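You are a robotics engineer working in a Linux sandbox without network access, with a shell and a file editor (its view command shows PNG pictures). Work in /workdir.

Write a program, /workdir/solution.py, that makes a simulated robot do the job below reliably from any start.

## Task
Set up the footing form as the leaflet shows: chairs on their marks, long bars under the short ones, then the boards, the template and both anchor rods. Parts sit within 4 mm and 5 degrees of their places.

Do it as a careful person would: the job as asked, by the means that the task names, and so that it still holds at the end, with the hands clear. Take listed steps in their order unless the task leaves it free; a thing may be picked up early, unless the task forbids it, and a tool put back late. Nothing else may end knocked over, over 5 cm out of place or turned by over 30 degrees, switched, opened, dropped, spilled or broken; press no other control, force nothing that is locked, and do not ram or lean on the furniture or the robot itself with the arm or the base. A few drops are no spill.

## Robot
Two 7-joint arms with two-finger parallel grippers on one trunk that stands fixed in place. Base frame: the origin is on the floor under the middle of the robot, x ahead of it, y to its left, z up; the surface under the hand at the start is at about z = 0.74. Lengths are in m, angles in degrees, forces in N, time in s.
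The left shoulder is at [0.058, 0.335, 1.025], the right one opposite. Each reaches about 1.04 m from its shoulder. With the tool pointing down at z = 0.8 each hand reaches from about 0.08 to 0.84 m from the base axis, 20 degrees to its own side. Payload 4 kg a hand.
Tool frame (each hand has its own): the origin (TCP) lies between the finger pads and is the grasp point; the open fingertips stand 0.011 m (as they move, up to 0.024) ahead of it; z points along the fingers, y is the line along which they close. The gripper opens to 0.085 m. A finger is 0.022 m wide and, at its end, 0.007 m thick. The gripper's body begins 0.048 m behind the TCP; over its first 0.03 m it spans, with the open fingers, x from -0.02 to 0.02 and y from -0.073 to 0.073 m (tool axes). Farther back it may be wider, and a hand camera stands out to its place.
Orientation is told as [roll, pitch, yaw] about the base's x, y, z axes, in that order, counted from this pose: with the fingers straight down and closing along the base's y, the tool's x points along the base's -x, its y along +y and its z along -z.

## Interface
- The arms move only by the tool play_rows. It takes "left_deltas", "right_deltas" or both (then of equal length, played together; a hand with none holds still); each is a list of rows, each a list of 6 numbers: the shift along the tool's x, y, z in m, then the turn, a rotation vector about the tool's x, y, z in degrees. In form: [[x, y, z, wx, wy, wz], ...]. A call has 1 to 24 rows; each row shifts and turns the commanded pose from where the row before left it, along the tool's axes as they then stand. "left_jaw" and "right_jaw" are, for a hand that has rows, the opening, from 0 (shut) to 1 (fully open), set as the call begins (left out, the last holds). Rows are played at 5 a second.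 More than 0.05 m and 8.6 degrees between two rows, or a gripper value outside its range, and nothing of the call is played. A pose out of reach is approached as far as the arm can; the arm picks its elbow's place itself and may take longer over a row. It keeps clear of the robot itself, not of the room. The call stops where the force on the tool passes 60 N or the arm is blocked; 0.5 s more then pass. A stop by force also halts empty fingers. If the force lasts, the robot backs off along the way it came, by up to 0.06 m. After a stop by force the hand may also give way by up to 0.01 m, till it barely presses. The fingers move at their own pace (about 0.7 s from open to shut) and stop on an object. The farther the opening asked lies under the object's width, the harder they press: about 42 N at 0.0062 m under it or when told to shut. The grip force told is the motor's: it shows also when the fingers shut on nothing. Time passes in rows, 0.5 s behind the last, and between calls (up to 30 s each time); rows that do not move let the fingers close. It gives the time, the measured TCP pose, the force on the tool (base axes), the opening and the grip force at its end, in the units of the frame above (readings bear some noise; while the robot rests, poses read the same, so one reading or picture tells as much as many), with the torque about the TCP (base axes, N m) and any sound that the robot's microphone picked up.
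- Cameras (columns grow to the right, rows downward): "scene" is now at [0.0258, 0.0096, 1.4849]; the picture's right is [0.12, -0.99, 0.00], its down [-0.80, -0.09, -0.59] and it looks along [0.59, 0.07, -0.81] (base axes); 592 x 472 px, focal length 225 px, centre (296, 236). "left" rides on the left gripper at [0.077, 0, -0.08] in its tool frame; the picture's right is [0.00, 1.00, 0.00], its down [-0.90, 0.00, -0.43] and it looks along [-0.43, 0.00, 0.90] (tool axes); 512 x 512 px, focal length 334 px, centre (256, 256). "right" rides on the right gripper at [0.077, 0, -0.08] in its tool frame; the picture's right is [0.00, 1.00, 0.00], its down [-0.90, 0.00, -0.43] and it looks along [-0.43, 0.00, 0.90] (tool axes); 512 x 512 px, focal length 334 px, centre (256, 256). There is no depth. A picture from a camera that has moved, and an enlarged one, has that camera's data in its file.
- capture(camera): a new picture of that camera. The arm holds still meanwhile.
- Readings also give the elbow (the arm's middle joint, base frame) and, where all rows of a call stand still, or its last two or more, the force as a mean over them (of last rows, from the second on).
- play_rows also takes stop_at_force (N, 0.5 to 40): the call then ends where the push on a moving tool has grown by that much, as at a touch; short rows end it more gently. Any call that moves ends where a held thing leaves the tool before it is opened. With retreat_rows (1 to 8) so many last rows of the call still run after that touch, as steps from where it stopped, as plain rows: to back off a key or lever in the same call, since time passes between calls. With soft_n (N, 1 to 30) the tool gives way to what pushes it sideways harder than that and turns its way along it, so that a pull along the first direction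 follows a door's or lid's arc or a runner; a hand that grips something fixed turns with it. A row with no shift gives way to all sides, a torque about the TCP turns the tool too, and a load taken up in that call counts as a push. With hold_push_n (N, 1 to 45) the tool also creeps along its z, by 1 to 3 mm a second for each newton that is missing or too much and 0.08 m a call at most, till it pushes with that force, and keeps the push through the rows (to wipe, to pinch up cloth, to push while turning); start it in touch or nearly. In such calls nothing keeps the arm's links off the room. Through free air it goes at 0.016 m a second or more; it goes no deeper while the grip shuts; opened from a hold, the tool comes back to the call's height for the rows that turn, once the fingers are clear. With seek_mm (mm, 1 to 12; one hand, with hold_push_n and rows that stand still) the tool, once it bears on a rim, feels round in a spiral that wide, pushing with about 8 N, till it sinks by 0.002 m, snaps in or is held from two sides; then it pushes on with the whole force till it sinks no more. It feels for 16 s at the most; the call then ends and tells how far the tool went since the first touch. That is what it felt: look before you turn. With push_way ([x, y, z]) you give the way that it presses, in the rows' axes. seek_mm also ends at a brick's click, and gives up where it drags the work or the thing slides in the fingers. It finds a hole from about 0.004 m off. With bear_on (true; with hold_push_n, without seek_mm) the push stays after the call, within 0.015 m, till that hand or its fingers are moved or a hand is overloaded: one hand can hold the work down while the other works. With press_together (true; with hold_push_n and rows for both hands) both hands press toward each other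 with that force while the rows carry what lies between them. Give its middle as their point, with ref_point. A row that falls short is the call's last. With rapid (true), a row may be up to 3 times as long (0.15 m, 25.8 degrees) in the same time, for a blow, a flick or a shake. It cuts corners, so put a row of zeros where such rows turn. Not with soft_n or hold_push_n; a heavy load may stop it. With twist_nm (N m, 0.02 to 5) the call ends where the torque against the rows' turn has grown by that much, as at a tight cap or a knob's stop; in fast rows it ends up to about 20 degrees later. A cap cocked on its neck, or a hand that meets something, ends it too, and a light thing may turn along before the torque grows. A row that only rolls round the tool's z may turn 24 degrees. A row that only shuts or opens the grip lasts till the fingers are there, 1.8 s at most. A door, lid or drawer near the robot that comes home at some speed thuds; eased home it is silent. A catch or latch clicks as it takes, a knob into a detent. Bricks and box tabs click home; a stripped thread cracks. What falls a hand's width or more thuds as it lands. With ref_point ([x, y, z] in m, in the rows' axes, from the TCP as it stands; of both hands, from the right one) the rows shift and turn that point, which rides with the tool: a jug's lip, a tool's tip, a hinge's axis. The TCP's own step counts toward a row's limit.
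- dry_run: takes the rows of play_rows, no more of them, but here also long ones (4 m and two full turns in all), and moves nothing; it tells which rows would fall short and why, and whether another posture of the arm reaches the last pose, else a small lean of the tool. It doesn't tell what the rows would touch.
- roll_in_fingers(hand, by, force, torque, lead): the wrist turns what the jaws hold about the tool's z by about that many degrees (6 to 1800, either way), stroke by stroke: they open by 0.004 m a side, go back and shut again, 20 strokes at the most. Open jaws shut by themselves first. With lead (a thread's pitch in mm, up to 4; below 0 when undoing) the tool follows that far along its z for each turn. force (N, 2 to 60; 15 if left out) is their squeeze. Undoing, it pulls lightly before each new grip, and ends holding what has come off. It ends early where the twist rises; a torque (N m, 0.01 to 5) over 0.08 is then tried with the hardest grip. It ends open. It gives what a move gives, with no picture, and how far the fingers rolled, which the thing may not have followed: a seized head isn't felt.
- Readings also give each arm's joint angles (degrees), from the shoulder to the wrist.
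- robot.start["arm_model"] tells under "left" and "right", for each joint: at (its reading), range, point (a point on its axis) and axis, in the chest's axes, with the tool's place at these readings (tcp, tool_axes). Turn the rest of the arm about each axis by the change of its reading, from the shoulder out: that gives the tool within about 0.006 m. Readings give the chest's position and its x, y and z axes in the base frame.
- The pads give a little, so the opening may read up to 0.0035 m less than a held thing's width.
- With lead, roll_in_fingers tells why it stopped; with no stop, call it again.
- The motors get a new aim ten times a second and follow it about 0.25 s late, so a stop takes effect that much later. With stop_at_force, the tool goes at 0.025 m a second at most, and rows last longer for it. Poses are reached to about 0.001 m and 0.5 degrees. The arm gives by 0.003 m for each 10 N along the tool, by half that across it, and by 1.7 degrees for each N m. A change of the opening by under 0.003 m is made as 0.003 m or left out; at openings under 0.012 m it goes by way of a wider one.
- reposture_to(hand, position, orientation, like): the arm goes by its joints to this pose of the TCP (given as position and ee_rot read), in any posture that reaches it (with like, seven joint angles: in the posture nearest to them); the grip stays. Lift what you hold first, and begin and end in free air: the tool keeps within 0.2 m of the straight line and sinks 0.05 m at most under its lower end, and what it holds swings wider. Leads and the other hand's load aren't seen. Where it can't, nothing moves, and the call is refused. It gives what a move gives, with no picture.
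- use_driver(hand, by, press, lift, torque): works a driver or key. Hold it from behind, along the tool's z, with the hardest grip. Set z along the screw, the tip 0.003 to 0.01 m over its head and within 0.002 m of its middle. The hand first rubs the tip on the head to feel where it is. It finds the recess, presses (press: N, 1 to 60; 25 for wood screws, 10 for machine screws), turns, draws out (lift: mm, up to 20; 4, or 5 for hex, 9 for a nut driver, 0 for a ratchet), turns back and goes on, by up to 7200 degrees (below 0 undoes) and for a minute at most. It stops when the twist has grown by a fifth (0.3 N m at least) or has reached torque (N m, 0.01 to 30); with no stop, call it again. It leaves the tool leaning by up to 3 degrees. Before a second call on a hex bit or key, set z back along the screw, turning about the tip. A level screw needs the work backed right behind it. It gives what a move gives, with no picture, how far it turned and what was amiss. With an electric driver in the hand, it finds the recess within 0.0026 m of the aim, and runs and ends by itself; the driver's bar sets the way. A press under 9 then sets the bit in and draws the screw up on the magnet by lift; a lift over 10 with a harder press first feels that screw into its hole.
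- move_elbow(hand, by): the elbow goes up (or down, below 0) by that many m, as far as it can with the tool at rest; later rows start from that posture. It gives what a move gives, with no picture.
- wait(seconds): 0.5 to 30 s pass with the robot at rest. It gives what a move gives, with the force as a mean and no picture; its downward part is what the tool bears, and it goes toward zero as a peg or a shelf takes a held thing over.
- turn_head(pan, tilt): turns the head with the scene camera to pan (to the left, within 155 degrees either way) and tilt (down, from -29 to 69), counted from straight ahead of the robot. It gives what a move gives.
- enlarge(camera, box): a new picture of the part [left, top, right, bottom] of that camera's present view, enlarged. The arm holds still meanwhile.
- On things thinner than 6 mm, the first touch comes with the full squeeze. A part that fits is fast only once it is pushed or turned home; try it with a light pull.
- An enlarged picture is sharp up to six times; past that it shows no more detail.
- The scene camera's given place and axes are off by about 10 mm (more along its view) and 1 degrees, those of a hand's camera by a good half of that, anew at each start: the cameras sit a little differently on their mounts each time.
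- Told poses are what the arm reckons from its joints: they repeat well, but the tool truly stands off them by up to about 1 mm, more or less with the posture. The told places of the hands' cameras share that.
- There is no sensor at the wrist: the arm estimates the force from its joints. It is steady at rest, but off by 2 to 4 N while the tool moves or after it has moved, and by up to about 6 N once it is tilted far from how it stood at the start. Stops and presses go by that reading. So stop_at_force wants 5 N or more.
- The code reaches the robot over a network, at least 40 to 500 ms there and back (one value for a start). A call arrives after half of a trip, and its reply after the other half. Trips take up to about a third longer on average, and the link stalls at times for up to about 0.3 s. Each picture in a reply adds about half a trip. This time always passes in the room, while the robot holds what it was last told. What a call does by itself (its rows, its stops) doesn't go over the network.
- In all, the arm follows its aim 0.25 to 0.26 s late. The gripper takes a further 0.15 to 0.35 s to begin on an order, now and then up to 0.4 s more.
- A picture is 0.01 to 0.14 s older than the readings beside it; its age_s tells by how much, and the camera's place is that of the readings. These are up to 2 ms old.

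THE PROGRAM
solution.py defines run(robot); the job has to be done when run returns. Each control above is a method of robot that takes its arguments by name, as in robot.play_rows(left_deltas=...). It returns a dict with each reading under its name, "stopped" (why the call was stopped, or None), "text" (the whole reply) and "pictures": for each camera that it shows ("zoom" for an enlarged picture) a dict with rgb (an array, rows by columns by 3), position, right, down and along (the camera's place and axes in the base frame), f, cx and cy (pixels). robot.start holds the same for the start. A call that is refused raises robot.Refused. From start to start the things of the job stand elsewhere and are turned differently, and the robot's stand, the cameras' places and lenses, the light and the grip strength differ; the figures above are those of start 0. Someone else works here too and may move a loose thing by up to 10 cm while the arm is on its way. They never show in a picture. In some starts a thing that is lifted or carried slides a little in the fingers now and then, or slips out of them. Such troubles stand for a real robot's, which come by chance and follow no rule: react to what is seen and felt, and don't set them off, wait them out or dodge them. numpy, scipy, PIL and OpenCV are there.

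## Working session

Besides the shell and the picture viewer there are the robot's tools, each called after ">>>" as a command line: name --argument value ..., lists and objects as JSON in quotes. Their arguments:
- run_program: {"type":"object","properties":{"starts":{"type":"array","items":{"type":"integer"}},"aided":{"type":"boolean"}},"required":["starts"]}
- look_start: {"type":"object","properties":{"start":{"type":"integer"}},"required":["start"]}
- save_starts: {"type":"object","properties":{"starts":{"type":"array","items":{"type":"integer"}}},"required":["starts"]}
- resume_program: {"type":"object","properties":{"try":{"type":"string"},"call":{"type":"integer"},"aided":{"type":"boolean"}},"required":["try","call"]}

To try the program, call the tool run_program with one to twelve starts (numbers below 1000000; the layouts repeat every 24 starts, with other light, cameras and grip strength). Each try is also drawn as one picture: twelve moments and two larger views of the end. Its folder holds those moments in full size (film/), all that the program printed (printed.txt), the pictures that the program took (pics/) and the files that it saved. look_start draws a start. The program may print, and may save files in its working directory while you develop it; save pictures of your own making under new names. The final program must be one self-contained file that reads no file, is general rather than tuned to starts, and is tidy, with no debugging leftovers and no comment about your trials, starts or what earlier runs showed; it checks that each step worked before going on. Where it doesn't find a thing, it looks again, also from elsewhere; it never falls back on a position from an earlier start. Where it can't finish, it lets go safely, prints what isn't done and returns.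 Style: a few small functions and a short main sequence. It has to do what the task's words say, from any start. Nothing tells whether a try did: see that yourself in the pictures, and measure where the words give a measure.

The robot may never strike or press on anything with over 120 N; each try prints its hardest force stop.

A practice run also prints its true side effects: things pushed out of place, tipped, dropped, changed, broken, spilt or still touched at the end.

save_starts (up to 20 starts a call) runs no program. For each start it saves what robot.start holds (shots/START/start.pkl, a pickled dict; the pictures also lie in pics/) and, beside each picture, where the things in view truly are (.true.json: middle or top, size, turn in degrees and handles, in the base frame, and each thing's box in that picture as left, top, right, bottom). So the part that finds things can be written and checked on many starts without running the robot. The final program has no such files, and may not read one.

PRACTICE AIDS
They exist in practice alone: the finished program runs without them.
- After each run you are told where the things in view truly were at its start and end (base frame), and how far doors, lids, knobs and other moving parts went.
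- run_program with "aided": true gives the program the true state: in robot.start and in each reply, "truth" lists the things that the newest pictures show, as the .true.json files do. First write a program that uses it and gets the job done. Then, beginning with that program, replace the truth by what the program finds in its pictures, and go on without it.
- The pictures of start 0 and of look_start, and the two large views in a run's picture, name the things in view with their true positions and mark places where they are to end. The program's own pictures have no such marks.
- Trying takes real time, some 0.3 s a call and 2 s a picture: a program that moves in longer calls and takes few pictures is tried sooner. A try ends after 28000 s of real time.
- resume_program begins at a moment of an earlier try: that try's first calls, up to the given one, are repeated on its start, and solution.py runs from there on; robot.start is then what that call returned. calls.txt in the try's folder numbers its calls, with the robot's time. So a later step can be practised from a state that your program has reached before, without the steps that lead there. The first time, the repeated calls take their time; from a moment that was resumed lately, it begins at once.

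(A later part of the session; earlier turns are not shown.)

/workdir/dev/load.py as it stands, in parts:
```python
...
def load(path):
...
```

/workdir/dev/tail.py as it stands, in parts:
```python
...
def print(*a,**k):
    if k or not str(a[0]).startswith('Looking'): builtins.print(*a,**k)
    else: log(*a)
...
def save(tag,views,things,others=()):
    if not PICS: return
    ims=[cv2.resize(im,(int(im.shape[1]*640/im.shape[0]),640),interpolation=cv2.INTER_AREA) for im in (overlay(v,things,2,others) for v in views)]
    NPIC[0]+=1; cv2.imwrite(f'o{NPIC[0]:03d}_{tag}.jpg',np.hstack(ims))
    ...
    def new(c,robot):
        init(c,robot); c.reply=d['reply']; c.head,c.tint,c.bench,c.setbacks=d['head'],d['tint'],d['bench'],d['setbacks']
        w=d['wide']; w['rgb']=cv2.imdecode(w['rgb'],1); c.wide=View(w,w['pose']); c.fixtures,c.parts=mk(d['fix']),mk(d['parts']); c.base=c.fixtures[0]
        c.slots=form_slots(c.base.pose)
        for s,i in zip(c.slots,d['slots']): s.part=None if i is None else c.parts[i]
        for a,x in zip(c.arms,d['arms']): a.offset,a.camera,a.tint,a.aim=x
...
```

View /workdir/runs/026_start146/o092_track.jpg

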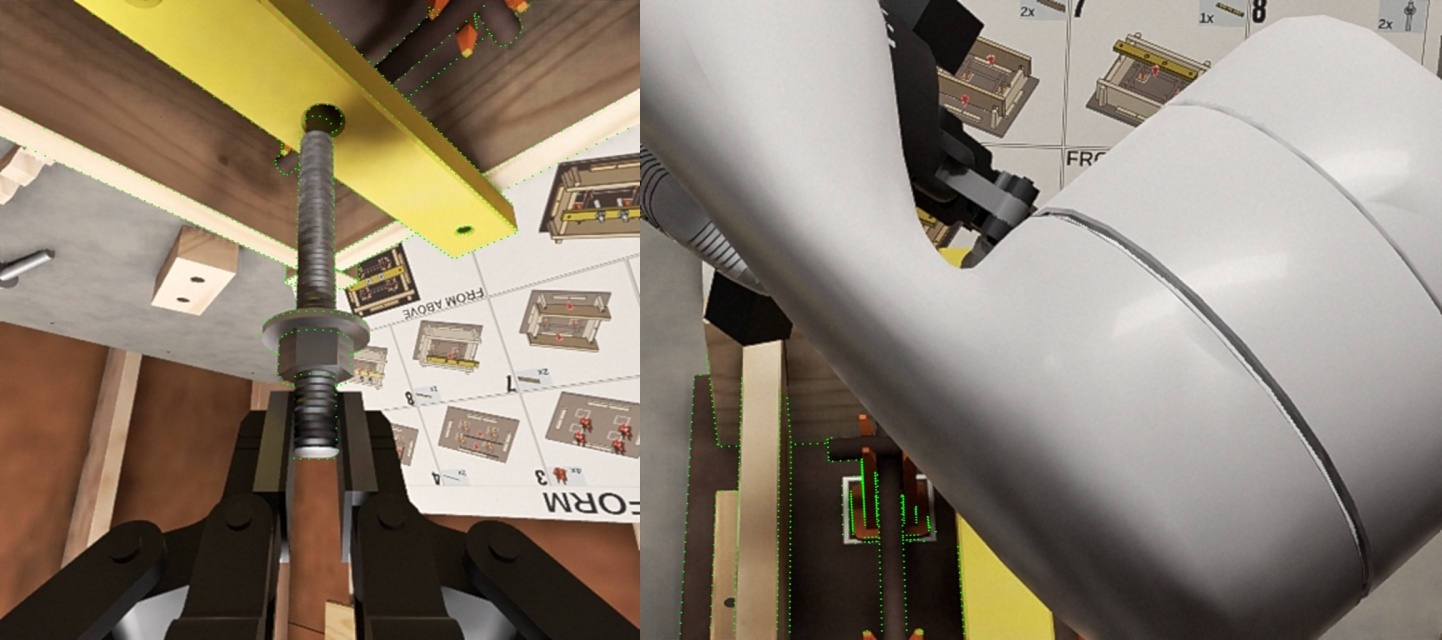

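```bash
cd /workdir && cat > /tmp/q.py <<'E'
import pickle,numpy as np
for n in (91,92,93,94,95,96):
    v,part,others,anch,pivot,T=pickle.load(open(f'runs/026_start146/m0{n}.pkl','rb'))
    rods=[t for t in T if 'rod' in t['name'] and t['centre'][2]>0.85]
    tm=[t for t in T if 'templ' in t['name']]
    print(n,rods[-1], np.round(part[0][1][:3,3],4), np.round(part[0][1][:3,0],3))
print(tm[-1]); print([(k,np.round(p[:3,3],4),np.round(p[:3,0],4)) for k,p in anch if k=='template'])
print(np.round(pivot,3))
E
python3 /tmp/q.py; for r in 019 022 023 025 026; do for d in runs/${r}_start*; do n=$(grep -c "NOT DOWN" $d/log.txt); [ $n -gt 0 ] && echo $d $n $(grep -B3 "NOT DOWN" $d/log.txt | grep -oE "track [a-z]+( b[a-z]+)?" | sort | uniq -c | tr '\n' ' '); done; done
```

```text
91 {'name': 'anchor rod', 'centre': [0.696, -0.031, 0.942], 'size': [0.032, 0.032, 0.115], 'yaw': 73.0, 'tilt': 4, 'foot_top_z': [0.883, 1.001]} [ 0.6943 -0.0303  0.9638] [0.001 0.002 1.   ]
92 {'name': 'anchor rod', 'centre': [0.695, -0.032, 0.921], 'size': [0.032, 0.032, 0.115], 'yaw': 73.0, 'tilt': 3, 'foot_top_z': [0.863, 0.98]} [ 0.6935 -0.0311  0.943 ] [0.017 0.008 1.   ]
93 {'name': 'anchor rod', 'centre': [0.696, -0.032, 0.921], 'size': [0.032, 0.032, 0.115], 'yaw': 74.0, 'tilt': 3, 'foot_top_z': [0.862, 0.98]} [ 0.6945 -0.0309  0.943 ] [ 0.011 -0.001  1.   ]
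94 {'name': 'anchor rod', 'centre': [0.696, -0.03, 0.922], 'size': [0.032, 0.032, 0.115], 'yaw': 74.0, 'tilt': 3, 'foot_top_z': [0.863, 0.981]} [ 0.6943 -0.0289  0.9438] [0.006 0.002 1.   ]
95 {'name': 'anchor rod', 'centre': [0.699, -0.033, 0.921], 'size': [0.032, 0.032, 0.115], 'yaw': 74.0, 'tilt': 3, 'foot_top_z': [0.862, 0.98]} [ 0.6974 -0.0318  0.9429] [ 0.001 -0.     1.   ]
96 {'name': 'anchor rod', 'centre': [0.696, -0.033, 0.921], 'size': [0.032, 0.032, 0.115], 'yaw': 74.0, 'tilt': 3, 'foot_top_z': [0.862, 0.98]} [ 0.694  -0.0319  0.9429] [ 0.004 -0.007  1.   ]
{'name': 'anchor template', 'centre': [0.66, -0.031, 0.85], 'size': [0.316, 0.038, 0.019], 'yaw': 2.0, 'tilt': 0, 'foot_top_z': [0.841, 0.86]}
[('template', array([ 0.6607, -0.0316,  0.8409]), array([9.992e-01, 4.100e-02, 2.000e-04]))]
[[-0.525  0.711  0.468  0.696]
 [ 0.534  0.703 -0.469 -0.033]
 [-0.663  0.004 -0.749  0.974]
 [ 0.     0.     0.     1.   ]]
runs/019_start102 5 10 track long board
runs/019_start104 1 2 track long board
runs/019_start114 1 2 track long board
runs/019_start117 1 2 track long board
runs/019_start96 4 8 track long board
runs/019_start98 13 18 track long board 2 track rod
runs/022_start105 1 2 track rod
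runs/022_start107 1 2 track long board
runs/023_start127 1 2 track long board
runs/023_start129 1 2 track long board
runs/025_start158 6 12 track long board
runs/025_start167 1 2 track long board
runs/026_start146 6 6 track rod
runs/026_start152 1 2 track long board
runs/026_start154 6 7 track rod
```

```bash
cd /workdir && cat src/c_arm.py
```

```text
# ---------------------------------------------------------------- arms

UPPER_ARM, FOREARM, WRIST, REACH, FULL_OPEN = 0.4208, 0.3143, 0.3095, 0.732, 0.085
CAMERA = frame((0.077, 0, -0.08), (0, -25.5 * DEG, 0)) @ flat(0, 0, 0, np.pi / 2)


class Setback(Exception):
    """A step that did not work and may be tried again."""


class Arm:
    """One arm. Its poses are the told ones, corrected by what its camera has seen."""

    def __init__(self, cell, name):
        self.cell, self.robot, self.name = cell, cell.robot, name
        self.side = 1 if name == "left" else -1
        self.shoulder = np.add(self.robot.start["chest position"], (0.058, 0.335 * self.side, 0))
        self.home = tool_pose((0.45, 0.6 * self.side, 1.04), 0.5 * self.side)
        self.offset, self.camera, self.tint = np.eye(4), CAMERA, 0.0
        self.aim, self.asked = self.told(), FULL_OPEN
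        self.load = None  # the part in the fingers, in the tool's frame
        self.grasp = None  # the same, as it was taken or where it last slid to
        self.plan = None  # how it was taken

    def read(self, what):
        return np.array(self.cell.reply[f"{self.name}_{what}"], float)

    def told(self):
        turn = Rotation.from_euler("xyz", self.read("ee_rot"), degrees=True).as_rotvec()
        return frame(self.read("position"), turn) @ np.diag([-1., 1, -1, 1])

    @property
    def pose(self):
        return self.offset @ self.told()

    @property
    def opening(self):
        return min(round(float(self.read("opening")), 3), FULL_OPEN)

    @property
    def squeezing(self):
        return self.read("opening") > self.asked + 0.0015

    @property
    def holding(self):
        """Whether the fingers have stopped at the width of the part."""
        width = self.plan.grip.width
        return (self.asked + width) / 2 < self.read("opening") < width + 0.003

    @property
    def carried(self):
        return self.load.moved(self.pose @ self.load.pose)

    @property
    def wound(self):
        """Whether the joints have drifted far from the plain posture with the elbow up."""
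        joints = self.read("joint angles")
        return min(joints[[1, 5]]) < 0 or abs(joints[[2, 4]]).max() > 75

    def span(self, tools):
        """From the shoulder to the wrist."""
        return tools[..., :3, 3] - WRIST * tools[..., :3, 2] - self.shoulder

    def twist(self, tools):
        """About how far the last joint stands from the middle of its range."""
        span = self.span(tools)
        return wrap(heading_and_lean(tools)[0] - np.arctan2(span[..., 1], span[..., 0]))

    def strain(self, tools):
        """How awkward each pose is with the elbow up; infinite out of reach."""
        length, along = norm(self.span(tools), axis=-1), unit(self.span(tools))
        cosine = np.clip((FOREARM ** 2 + length ** 2 - UPPER_ARM ** 2) / (2 * FOREARM * length), -1, 1)[..., None]
        forearm = cosine * along - np.sqrt(1 - cosine ** 2) * unit((0, 0, 1) - along[..., 2:] * along)
        bend = np.arccos(np.clip((forearm * tools[..., :3, 2]).sum(-1), -1, 1)) / DEG
        stoop = np.arccos(np.clip((self.span(tools) - FOREARM * forearm)[..., 2] / UPPER_ARM, -1, 1)) / DEG
        twist = abs(self.twist(tools)) / DEG
        strain = (np.maximum(abs(length - 0.52) - 0.14, 0) / 0.04) ** 2 + (twist / 100) ** 4 \
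            + (np.maximum(abs(bend - 55) - 35, 0) / 15) ** 2 + (np.maximum(22 - stoop, 0) / 10) ** 2
        return np.where((length > 0.28) & (length < REACH) & (bend < 112) & (twist < 140), strain, np.inf)

    def drawn_in(self, tool):
        """The pose, moved toward the shoulder on its level if it is out of reach."""
        span = self.span(tool)
        excess = norm(span[:2]) - np.sqrt(max(REACH ** 2 - span[2] ** 2, 0.01))
        return frame(np.r_[-max(excess, 0) * unit(span[:2]), 0]) @ tool

    def between(self, a, b, step=0.045, turn=7.5 * DEG):
        """Poses on the straight way from a to b that keep the last joint inside its range."""
        (heading, lean), (goal_heading, goal_lean) = heading_and_lean(a), heading_and_lean(b)
        swing = wrap(goal_heading - heading)
        swing += 2 * np.pi * round((self.twist(b) - self.twist(a) - swing) / (2 * np.pi))
        count = max(norm(b[:3, 3] - a[:3, 3]) / step, (abs(swing) + norm(goal_lean - lean)) / turn, 1)
        return [tool_pose(a[:3, 3] + t * (b[:3, 3] - a[:3, 3]), heading + t * swing, lean + t * (goal_lean - lean))
                for t in np.linspace(0, 1, int(np.ceil(count - 0.02)) + 1)[1:]]

    def rows(self, goals, **sizes):
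        """The told poses on the way through the goals, and the rows that lead there."""
        poses = [self.aim]
        for goal in goals:
            poses += self.between(poses[-1], inv(self.offset) @ goal, **sizes)
        steps = [inv(a) @ b for a, b in zip(poses, poses[1:])]
        return poses[1:], [np.r_[step[:3, 3], turn_of(step) / DEG].tolist() for step in steps]

    def play(self, rows, aim, **options):
        """Tells whether the rows led to the aim. Rows add up on the commanded pose, so that is kept track of."""
        reply = self.cell.reply = self.robot.play_rows(**{f"{self.name}_deltas": rows}, **options)
        distance, angle = gap(aim, self.told())
        if reply["stopped"] or "out of reach" in reply["text"]:
            self.aim = self.told()
        else:
            self.aim = aim if options else part_way(aim, self.told(), 0.3 if distance < 0.003 else 1)
        return not reply["stopped"] and distance < 0.008 and angle < 4 * DEG

    def move(self, *goals, step=0.045, **options):
        """Goes through the goals; tells whether it got there."""
        poses, rows = self.rows(goals, step=step)
        return all(self.play(rows[i:i + 24], poses[i:i + 24][-1], **options) for i in range(0, len(rows), 24))

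    def set_jaws(self, opening):
        self.asked = float(np.clip(opening, 0, FULL_OPEN))
        self.play([[0.0] * 6] * 2, self.aim, **{f"{self.name}_jaw": self.asked / FULL_OPEN})

    def can_follow(self, goals):
        rows = self.rows(goals, step=0.5, turn=45 * DEG)[1]
        return "fall short" not in self.robot.dry_run(**{f"{self.name}_deltas": rows[:24]})["text"]

    def reposture(self, tool):
        """Goes by the joints to the pose, with the elbow up and the wrist unwound."""
        told = inv(self.offset) @ tool
        angles = Rotation.from_matrix(told[:3, :3] @ np.diag([-1, 1, -1])).as_euler("xyz", degrees=True)
        bearing = np.arctan2(*self.span(told)[1::-1])
        like = [-self.side * bearing / DEG, 25, 0, 85, 0, 60, -self.side * self.twist(told) / DEG]
        self.cell.reply = self.robot.reposture_to(hand=self.name, position=told[:3, 3].tolist(),
                                                  orientation=angles.tolist(), like=[float(a) for a in like])
        self.aim = self.told()

    def solids(self):
        """The gripper and the links, as they stand."""
        things = [Thing("hand", self.pose, gripper_shape(self.opening))]
        joints = [self.shoulder, self.read("elbow"), self.shoulder + self.span(self.pose)]
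        for a, b in zip(joints, joints[1:]):
            link = Shape()
            link.cylinder(-0.05, norm(b - a) + 0.05, 0.06)
            axis = np.cross((1, 0, 0), b - a)
            things.append(Thing("link", frame(a, unit(axis) * np.arctan2(norm(axis), (b - a)[0])), link))
        return things

    def viewpoint(self, target, distance, twist, lean, aside):
        """The tool pose from which the camera looks at the target from that far."""
        bearing = np.arctan2(*(target - self.shoulder)[1::-1])
        tool = tool_pose((0, 0, 0), bearing + twist, lean * direction(bearing + aside))
        return frame(target - apply(tool @ CAMERA, (0, 0, distance))) @ tool


@lru_cache(None)
def hand_points(*openings):
    """Points on the gripper at these openings, and the room that each wants on top of the least."""
    points = np.unique(np.vstack([gripper_shape(opening).skin for opening in openings]), axis=0)
    return points, np.interp(-points[:, 2], (0.015, 0.05, 0.1, 0.3), (0, 0.003, 0.006, 0.02))


def clearance(points, margins, things, limit):
    """The least room between the points, less their margins, and the things, up to the limit."""
    margins = np.broadcast_to(margins, len(points))
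    extents = np.reshape([thing.extent for thing in things], (-1, 2, 3))
    low = points[:, 2] - margins - limit < extents[:, 1, 2].max(initial=0)
    columns, margins = points[low].T.copy(), margins[low]
    box = (columns - margins).min(1, initial=np.inf) - limit, (columns + margins).max(1, initial=-np.inf) + limit
    for i in np.nonzero(((extents[:, 0] < box[1]) & (extents[:, 1] > box[0])).all(1))[0]:
        reach = limit + margins
        near = ((columns + reach > extents[i, 0, :, None]) & (columns - reach < extents[i, 1, :, None])).all(0)
        if near.any() and limit >= 0:
            limit = min(limit, (things[i].distance(columns.T[near], reach[near].max()) - margins[near]).min() + 1e-9)
    return limit
```

```bash
cd /workdir && python3 -c "
from PIL import Image
im=Image.open('runs/026_start146/o092_track.jpg').crop((200,70,440,480)).resize((720,1230),Image.LANCZOS)
im2=Image.open('runs/026_start146/o091_track.jpg').crop((200,70,440,480)).resize((720,1230),Image.LANCZOS)
o=Image.new('RGB',(1440,1230)); o.paste(im2,(0,0)); o.paste(im,(720,0)); o.resize((1100,940)).save('/tmp/crop.jpg',quality=92)"; grep -n -A24 "FILL rod" runs/026_start154/log.txt | cut -c1-200 | head -70; cat dev/t11.py
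```

```text
193:[1350s c830] FILL rod [ 0.682 -0.038  0.86 ]
194-[1365s c837]   look rod [ 0.  -1.5  0.1] dy2.7 s0.74/134 92/32 97/135 #84
195-[1365s c838]  plan rod [ 0.614 -0.519  0.756] r 1.5 g[42.  9.] [c0.5 lean41 tw-74 L0.473 o31] [c1.0 lean42 tw95 L0.646 o31]
196-[1368s c840]   look rod [ 0.4 -1.6  0.1] dy3.1 s0.86/132 0/0 97/131 #85
197-[1368s c841]  plan rod [ 0.614 -0.519  0.756] r 1.5 g[42.  9.] [c0.5 lean41 tw-74 L0.473 o31] [c1.0 lean42 tw95 L0.646 o31]
198-[1390s c852]   track rod [-1.3  1.4 -0.3] dy16.2 s0.89/132 fits 1 inhand [-1.5  0.1 -0.7] [-0.2 -0.3  0.2] open 0.0124 #86
199-[1393s c855]   track rod [-0.6  1.7 -0.4] dy16.8 s0.91/132 fits 1 inhand [-1.4  0.5 -0.7] [-0.4 -0.3  0.3] open 0.0124 #87
200-[1397s c857]    sink to -2: at 80.1 off [0.1 0.2] ang 0.3 [1.9 1.2 0.3] stop
201-[1397s c857]   NOT DOWN [-0.2  0.3 80. ] [1.9 1.2 0.3]
202-[1398s c862]   track rod [-1.1  1.7 -0.1] dy17.4 s0.94/131 fits 1 inhand [-1.   0.1 -0.3] [ 0.1 -0.1 -0.1] open 0.0124 #88
203-[1404s c864]    sink to -2: at 79.4 off [0.5 0.1] ang 0.2 [1.5 0.5 0.3] stop
204-[1404s c864]   NOT DOWN [ 0.7  0.  79.4] [1.5 0.5 0.3]
205-[1405s c869]   track rod [-0.6  1.2 -0.6] dy16.7 s0.95/131 fits 1 inhand [-1.2  0.4 -0.7] [ 0.2 -0.1 -0.2] open 0.0124 #89
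206-[1410s c871]    sink to -2: at 79.7 off [ 0.3 -0.2] ang 0.1 [1.4 0.9 0. ] stop
207-[1410s c871]   NOT DOWN [ 0.3 -0.1 79.7] [1.4 0.9 0. ]
208-[1412s c876]   track rod [-1.7  1.6 -0.2] dy16.6 s0.95/131 fits 1 inhand [-1.   0.5 -1.1] [ 0.4  0.3 -0.3] open 0.0124 #90
209-[1417s c878]    sink to -2: at 80.2 off [0.5 0.2] ang 0.0 [ 2.4  0.5 -0.5] stop
210-[1417s c878]   NOT DOWN [ 0.4  0.2 80.2] [ 2.4  0.5 -0.5]
211-[1418s c883]   track rod [-1.1  1.2 -0.3] dy15.7 s0.94/131 fits 1 inhand [-1.2  0.4 -0.4] [ 0.4 -0.2 -0.4] open 0.0124 #91
212-[1424s c885]    sink to -2: at 79.7 off [-0.  -0.5] ang 0.2 [ 2.7  0.2 -0.9] stop
213-[1424s c885]   NOT DOWN [ 0.1 -0.4 79.7] [ 2.7  0.2 -0.9]
214-[1425s c890]   track rod [-0.8  1.  -0.2] dy15.7 s0.94/131 fits 1 inhand [-1.4  0.6 -0.5] [ 0.4 -0.1 -0.4] open 0.0124 #92
215-[1430s c892]    sink to -2: at 79.8 off [-0.1 -0. ] ang 0.3 [ 2.   1.5 -0.6] stop
216-[1430s c892]   NOT DOWN [-0.4 -0.1 79.7] [ 2.   1.5 -0.6]
217-[1431s c895] SETBACK in insert the rod does not go down ['rod [-2.8 -2.  -0.2] dy15.7 s0.94/131', 'template [ 0.4 -0.1 -0. ] dy-0.3 s0.93/218'] #93
--
222:[1524s c952] FILL rod [ 0.682 -0.038  0.86 ]
223-[1535s c956]   look rod [-0.1 -0.4  0.1] dy3.3 s0.87/132  #94
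224-[1535s c957]  plan rod [0.68  0.29  0.756] r 1.3 g[43.  8.] [c0.1 lean47 tw-31 L0.644 o31] [c1.0 lean36 tw98 L0.653 o31]
225-[1538s c960]   look rod [ 0.5 -0.6  0.1] dy3.3 s0.90/132  #95
226-[1538s c961]  plan rod [0.681 0.29  0.756] r 1.3 g[43.  8.] [c0.1 lean47 tw-31 L0.644 o31] [c1.0 lean36 tw98 L0.653 o31]
227-[1556s c971]   track rod [ 1.5 -0.   0.1] dy25.7 s0.93/126 fits 1 inhand [-1.7  0.7  0.4] [ 0.  -0.1  0. ] open 0.0124 #96
228-[1559s c974]   track rod [ 1.1 -0.1 -0.5] dy25.8 s0.92/126 fits 1 inhand [-1.5  0.4  0.6] [-0.  -0.1  0. ] open 0.0124 #97
229-[1569s c977]    sink to -2: at -0.2 off [ 0.5 -0.7] ang 0.3 [2.1 0.3 2.7] 
230-[1569s c977]   let go at [ 0.6828 -0.0393  0.8597] F [2.1 0.3 2.7]
231-[1582s c985]   inspect rod [0.6 0.3 0.4] dy-22.2 s0.87/181 off [-0.   0.4  0. ] [ 0. -0.  0.] others 85 84 81 83 80 55 79 57 83 90 94 96 93 #98
232:[1582s c985] FILL rod [0.681 0.032 0.86 ]
233-[1591s c989]   look rod [-0.4  0.2  0.1] dy3.6 s0.89/134 100/9 71/124 #99
234-[1591s c990]  plan rod [ 0.693 -0.522  0.756] r 3.3 g[41. 11.] [c1.6 lean35 tw103 L0.678 o31] [c1.2 lean48 tw-101 L0.645 o31]
235-[1594s c993]   look rod [0.1 0.4 0.1] dy3.3 s0.87/134 39/52 #100
236-[1594s c994]  plan rod [ 0.694 -0.521  0.756] r 3.3 g[41. 11.] [c1.6 lean35 tw103 L0.678 o31] [c1.2 lean48 tw-101 L0.645 o31]
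237-[1618s c1006]   track rod [ 0.4  0.6 -0.4] dy28.0 s0.94/229 fits 2 inhand [-0.9 -0.5 -0.6] [-0.3 -6.4  0.3] open 0.0124 #101
238-[1620s c1009]   track rod [ 0.5 -0.2 -0.5] dy29.1 s0.90/234 fits 1 inhand [-0.5 -0.2 -0.3] [-0.2 -6.2  0.2] open 0.0124 #102
239-[1631s c1012]    sink to -12: at -0.3 off [ 0.4 -0.6] ang 0.2 [-3.  -1.2 -0.4] stop
240-[1631s c1012]   let go at [0.682  0.031  0.8596] F [-3.  -1.2 -0.4]
241-[1644s c1019]   inspect rod [ 0.  -0.1  0.4] dy28.8 s0.88/180 off [-0.   0.3  0.4] [-0.  0.  0.] others 94 90 87 80 79 56 67 67 99 84 91 90 90 95 #103
242-[1654s c1025] FINAL 15 [(2.1, 'short bar'), (2.1, 'chair'), (1.9, 'chair')]
243-[1654s c1025] filled 15 setbacks 4 real 1854s cpu 158s mem 340
exec(open('dev/load.py').read())
import re
def cases(runs):
    for r in runs:
        for l in open(r+'/log.txt'):
            m=re.search(r'(track|inspect) .*#(\d+)',l)
            if m and 'SETBACK' not in l: yield r,m[1],int(m[2]),loadm(f'{r}/m{int(m[2]):03d}.pkl')
def truth_of(t,T):
    m=[x for x in T if NAMES.get(x['name'],x['name'])==t.kind]
    return min(m,key=lambda x:norm(t.middle-x['centre'])) if m else None
if __name__=='__main__':
  C=[c for c in cases(sys.argv[1:]) if c[1]=='track']
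  res={}
  for _ in [0]:
    for r,k,n,(vs,part,others,anchors,pivot,T) in C:
        x=truth_of(part,T)
        if x is None: continue
        start=part.moved(frame(x['centre']-part.middle)@part.pose)
        row=res.setdefault((r[-2:],n,part.kind),[])
        for V in (vs[:1],vs):
            f=refine(start,V,others,SLID_IN_HAND,anchors,pivot,(0.004,0.0015))
            e=apply(frame(turn=turn_of(inv(part.pose))),f.middle-x['centre'])*1000
            row.append((*e,f.share))
  A=np.array(list(res.values()))
  for kind in PARTS:
    sel=[k[2]==kind for k in res]
    print(kind,sum(sel)); 
    for j in range(A.shape[1]): print('   ',('one','two')[j%2],np.round(np.sqrt((A[sel,j,:3]**2).mean(0)),1),np.round(A[sel,j].mean(0),2))
```

View /tmp/crop.jpg

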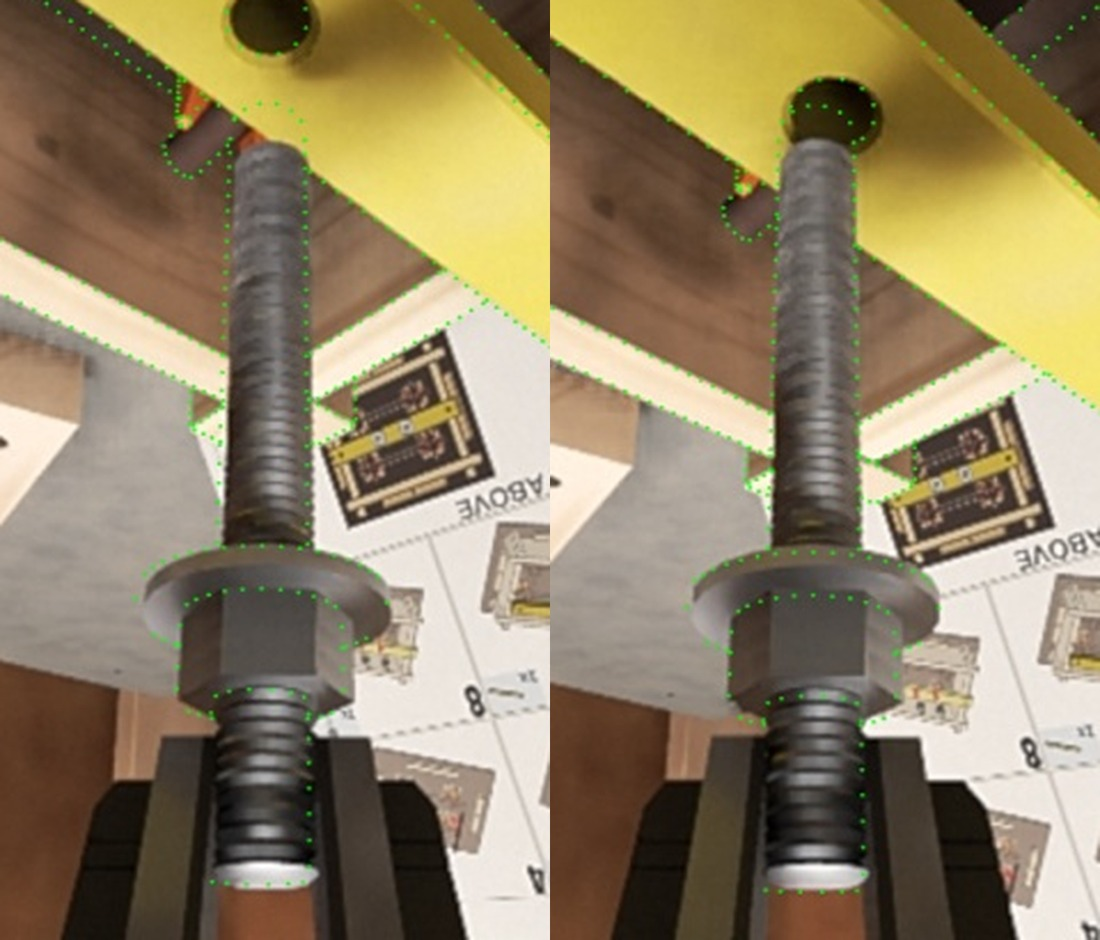

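```bash
cd /workdir && cat src/b_view.py
```

```text
# ---------------------------------------------------------------- pictures and edge fitting

class View:
    """A picture, the pose of its camera, and the parts of the robot that may be in the way."""

    def __init__(self, picture, pose, blockers=(), tint=0.0):
        self.rgb, self.tint, self.cues = np.uint8(picture["rgb"]), tint, {}
        self.focal, self.centre = picture["f"], np.array([picture["cx"], picture["cy"]]) - 0.5
        self.pose, self.blockers = pose, blockers

    @property
    def eye(self):
        return self.pose[:3, 3]

    @property
    def glare(self):
        """Where orange is so brightly lit that it has lost most of its red."""
        red, green, blue = np.moveaxis(np.log(self.rgb + 4.0) - self.tint, 2, 0)
        bright = ramp(self.rgb[..., 0] / 255, 0.725, 0.805)
        return bright * ramp(red - green, 0.12, 0.18) * ramp(green - blue, 0.22, 0.3)

    @cached_property
    def redness(self):
        """A picture in which only the chairs stand out, whatever light falls on them."""
        rgb = self.rgb / np.exp(self.tint)
        return np.float32(np.maximum(300 * (rgb[..., 0] - rgb[..., 1]) / (rgb.sum(2) + 25), 25 + 45 * self.glare))

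    def pixels(self, seen):
        """Of points in the camera's frame."""
        return seen[..., :2] / np.maximum(seen[..., 2:], 1e-3) * self.focal + self.centre

    def project(self, points):
        return self.pixels(apply(inv(self.pose), points))

    def shows(self, pixels, margin=3):
        return ((pixels > margin) & (pixels < np.array(self.rgb.shape[1::-1]) - 1 - margin)).all(-1)

    def sees(self, points, things=()):
        clear = self.shows(self.project(points))
        for thing in [*self.blockers, *things]:
            clear[clear] = ~thing.hides(points[clear], self.eye)
        return clear

    def free(self, things, level):
        """A mask of the pixels in which nothing known stands over that level."""
        mask = np.zeros(self.rgb.shape[:2], np.float32)
        mask[2:-2, 2:-2] = 1
        for thing in [*self.blockers, *things]:
            for corners in thing.corners.reshape(-1, 8, 3):
                seen = apply(inv(self.pose), np.maximum(corners, (-np.inf, -np.inf, level)))
                if corners[:, 2].max() > level and seen[:, 2].min() > 0.01:
                    cv2.fillConvexPoly(mask, cv2.convexHull(np.int32(self.pixels(seen).round())), 0)
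        return mask


def told_pose(picture):
    axes = Rotation.from_matrix(np.c_[picture["right"], picture["down"], picture["along"]])
    return frame(picture["position"], axes.as_rotvec())


def lookup(image, pixels):
    columns, rows = np.float32(pixels[..., 0]), np.float32(pixels[..., 1])
    return np.float32(cv2.remap(image, columns, rows, cv2.INTER_LINEAR, borderMode=cv2.BORDER_REPLICATE))


class Trace:
    """The edge samples of a thing that a view shows, and the picture's edges next to them."""

    def __init__(self, view, thing, others):
        eye = apply(inv(thing.pose), view.eye)
        samples = thing.shape.samples(eye)
        rays = samples[:, :3] - eye
        across = np.cross(unit(rays), samples[:, 3:6])
        apart = norm(across, axis=1) * thing.shape.spacing * view.focal / norm(rays, axis=1)
        keep = np.diff(np.cumsum(np.minimum(apart / 2, 1)) // 1, prepend=0) > 0
        self.view, self.image, self.vagueness = view, view.rgb, thing.shape.vagueness
        self.sided = thing.kind == "chair" or not (thing.kind == "rod" or thing.fallen)
        if thing.kind == "chair":
            beyond = [apply(thing.pose, eye + 2 * (rays + side * unit(across))) for side in both(0.001)]
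            left, right = (thing.hides(points, view.eye) for points in beyond)
            samples[:, 6:] = unit(across) * (right - 0.5)[:, None]
            keep, self.image = keep & (left != right), view.redness
        self.samples = samples[keep][view.sees(apply(thing.pose, samples[keep, :3]), [thing, *others])]
        self.points, self.met = self.samples[:, :3], np.zeros(len(self.samples), bool)

    def search(self, seen_pose, width):
        """Looks across each sample for the strongest few edges within about that distance."""
        def pixels(offsets):
            return self.view.pixels(apply(seen_pose, self.points + 1e-4 * offsets))
        scale = self.view.focal / apply(seen_pose, self.points)[:, 2]
        self.width, self.slack = np.clip(round(width * np.median(scale)), 3, 45), np.maximum(0.00035 * scale, 0.7)
        self.origin = pixels(0)
        tangent = unit(pixels(self.samples[:, 3:6]) - self.origin)
        self.normal = tangent[:, ::-1] * (1, -1)
        side = np.sign(((pixels(self.samples[:, 6:]) - self.origin) * self.normal).sum(1))
        self.swell, polarity = side * np.hypot(0.4, self.vagueness * scale), (side * self.sided)[:, None]
        steps = np.arange(-self.width - 3, self.width + 3.1, 0.5)
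        across = self.origin[:, None] + steps[:, None] * self.normal[:, None]
        colours = sum(lookup(self.image, across + k * tangent[:, None]) for k in (-2, -1, 0, 1, 2)) / 5
        slope = 2 * gaussian_filter1d(np.atleast_3d(colours), 1.5, axis=1, order=1)
        strength = np.where(polarity, polarity * slope.mean(2), norm(slope, axis=2) / 1.73)
        left, middle, right = strength[:, 4:-6], strength[:, 5:-5], strength[:, 6:-4]
        peaks = np.where((middle > left) & (middle >= right), middle, 0)
        fine = steps[5:-5] + 0.25 * (left - right) / np.minimum(left - 2 * middle + right, -1e-6)
        best = np.argsort(-peaks, axis=1)[:, :4]
        peaks = np.take_along_axis(peaks, best, 1)
        self.found = np.take_along_axis(fine, best, 1)
        self.weight = np.clip((peaks - 1.5) / 5, 0, 1) * np.clip(peaks / (0.5 * peaks[:, :1] + 1e-6), 0, 1)

    def offsets(self, seen_pose):
        return ((self.view.pixels(apply(seen_pose, self.points)) - self.origin) * self.normal).sum(1)

    def pull(self, offsets, narrowing):
        """How far each sample lies from its likely edge, and the weight of that."""
        spread = np.maximum(self.width / narrowing, self.slack)
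        misses = self.found - offsets[:, None]
        likely = self.weight * np.exp(-0.5 * (misses / spread[:, None]) ** 2)
        total = likely.sum(1)
        miss, sure = (likely * misses).sum(1) / (total + 1e-9), total / (total + 0.2)
        self.met = (sure > 0.4) & (abs(miss) < 1.7 * self.slack)
        return miss, sure / np.maximum(spread, 1) ** 2


def align(pairs, arrange, sigma, widths):
    """Finds the parameters, each with its prior spread, that lay the models on the pictures' edges.

    pairs holds (view, thing, other things); arrange gives, for each pair, the thing's pose in the
    camera's frame. The bright parts of each pair may also look a little swollen or shrunk.
    Returns the parameters and the last trace of each pair.
    """
    sigma = np.array(sigma, float)
    values = np.zeros(len(sigma))
    for width in widths:
        poses = arrange(values)
        traces = [Trace(view, thing.moved(view.pose @ pose), others)
                  for (view, thing, others), pose in zip(pairs, poses)]
        live = [(i, trace) for i, trace in enumerate(traces) if len(trace.points)]
        if not live:
            break
        for i, trace in live:
            trace.search(poses[i], width)

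        def offsets(parameters):
            moved = arrange(parameters)
            return np.concatenate([trace.offsets(moved[i]) for i, trace in live])

        slopes = np.stack([offsets(values + step) / 1e-5 for step in 1e-5 * np.eye(len(sigma))], 1)
        slopes = np.hstack([slopes, block_diag(*[trace.swell[:, None] for _, trace in live])])
        begun, firmness = np.r_[values, np.zeros(len(live))], np.r_[sigma ** -2, np.ones(len(live))]
        cuts, change = np.cumsum([len(trace.points) for _, trace in live])[:-1], np.zeros(len(begun))
        for narrowing in np.geomspace(2, 6, 8):
            now = np.split(slopes @ change, cuts)
            misses, weights = np.hstack([trace.pull(part, narrowing) for (_, trace), part in zip(live, now)])
            normal = slopes.T @ (weights[:, None] * slopes) + np.diag(firmness)
            change += np.linalg.solve(normal, slopes.T @ (weights * misses) - firmness * (begun + change))
        values = values + change[:len(sigma)]
    return values, traces


def refine(thing, views, others, sigma, anchors=(), pivot=None, widths=(0.008, 0.003)):
    """The thing fitted to the views. It may move as sigma says, in the pivot's axes or its own.

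    Each view may be a little off; the anchors, things whose poses are known, set it right.
    """
    pivot, centre = thing.pose if pivot is None else pivot, frame(thing.middle)
    held, backs = inv(pivot) @ thing.pose, [inv(view.pose) @ centre for view in views]
    pairs = [(view, thing, others) for view in views]
    pairs += [(view, anchor, [thing, *others]) for anchor in anchors for view in views]

    def arrange(values):
        cameras = [back @ nudge(six) @ frame(-thing.middle) for back, six in zip(backs, values[6:].reshape(-1, 6))]
        poses = [pivot @ nudge(values) @ held] + [anchor.pose for anchor in anchors]
        return [camera @ pose for pose in poses for camera in cameras]

    jitter = [0.001] * 3 + [0.002] * 3 if anchors else [0.0005, 0.0005, 0.001] + [0.0005] * 3
    values, traces = align(pairs, arrange, [*sigma, *jitter * len(views)], widths)
    fitted = thing.moved(pivot @ nudge(values) @ held)
    met = np.concatenate([trace.met for trace in traces[:len(views)]])
    lengthwise = np.concatenate([abs(trace.samples[:, 3]) > 0.7 for trace in traces[:len(views)]])
    shares = [met[group].mean() for group in (lengthwise, ~lengthwise) if group.sum() >= 5]
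    fitted.share, fitted.count = np.mean(shares or 0), len(met)
    return fitted
```

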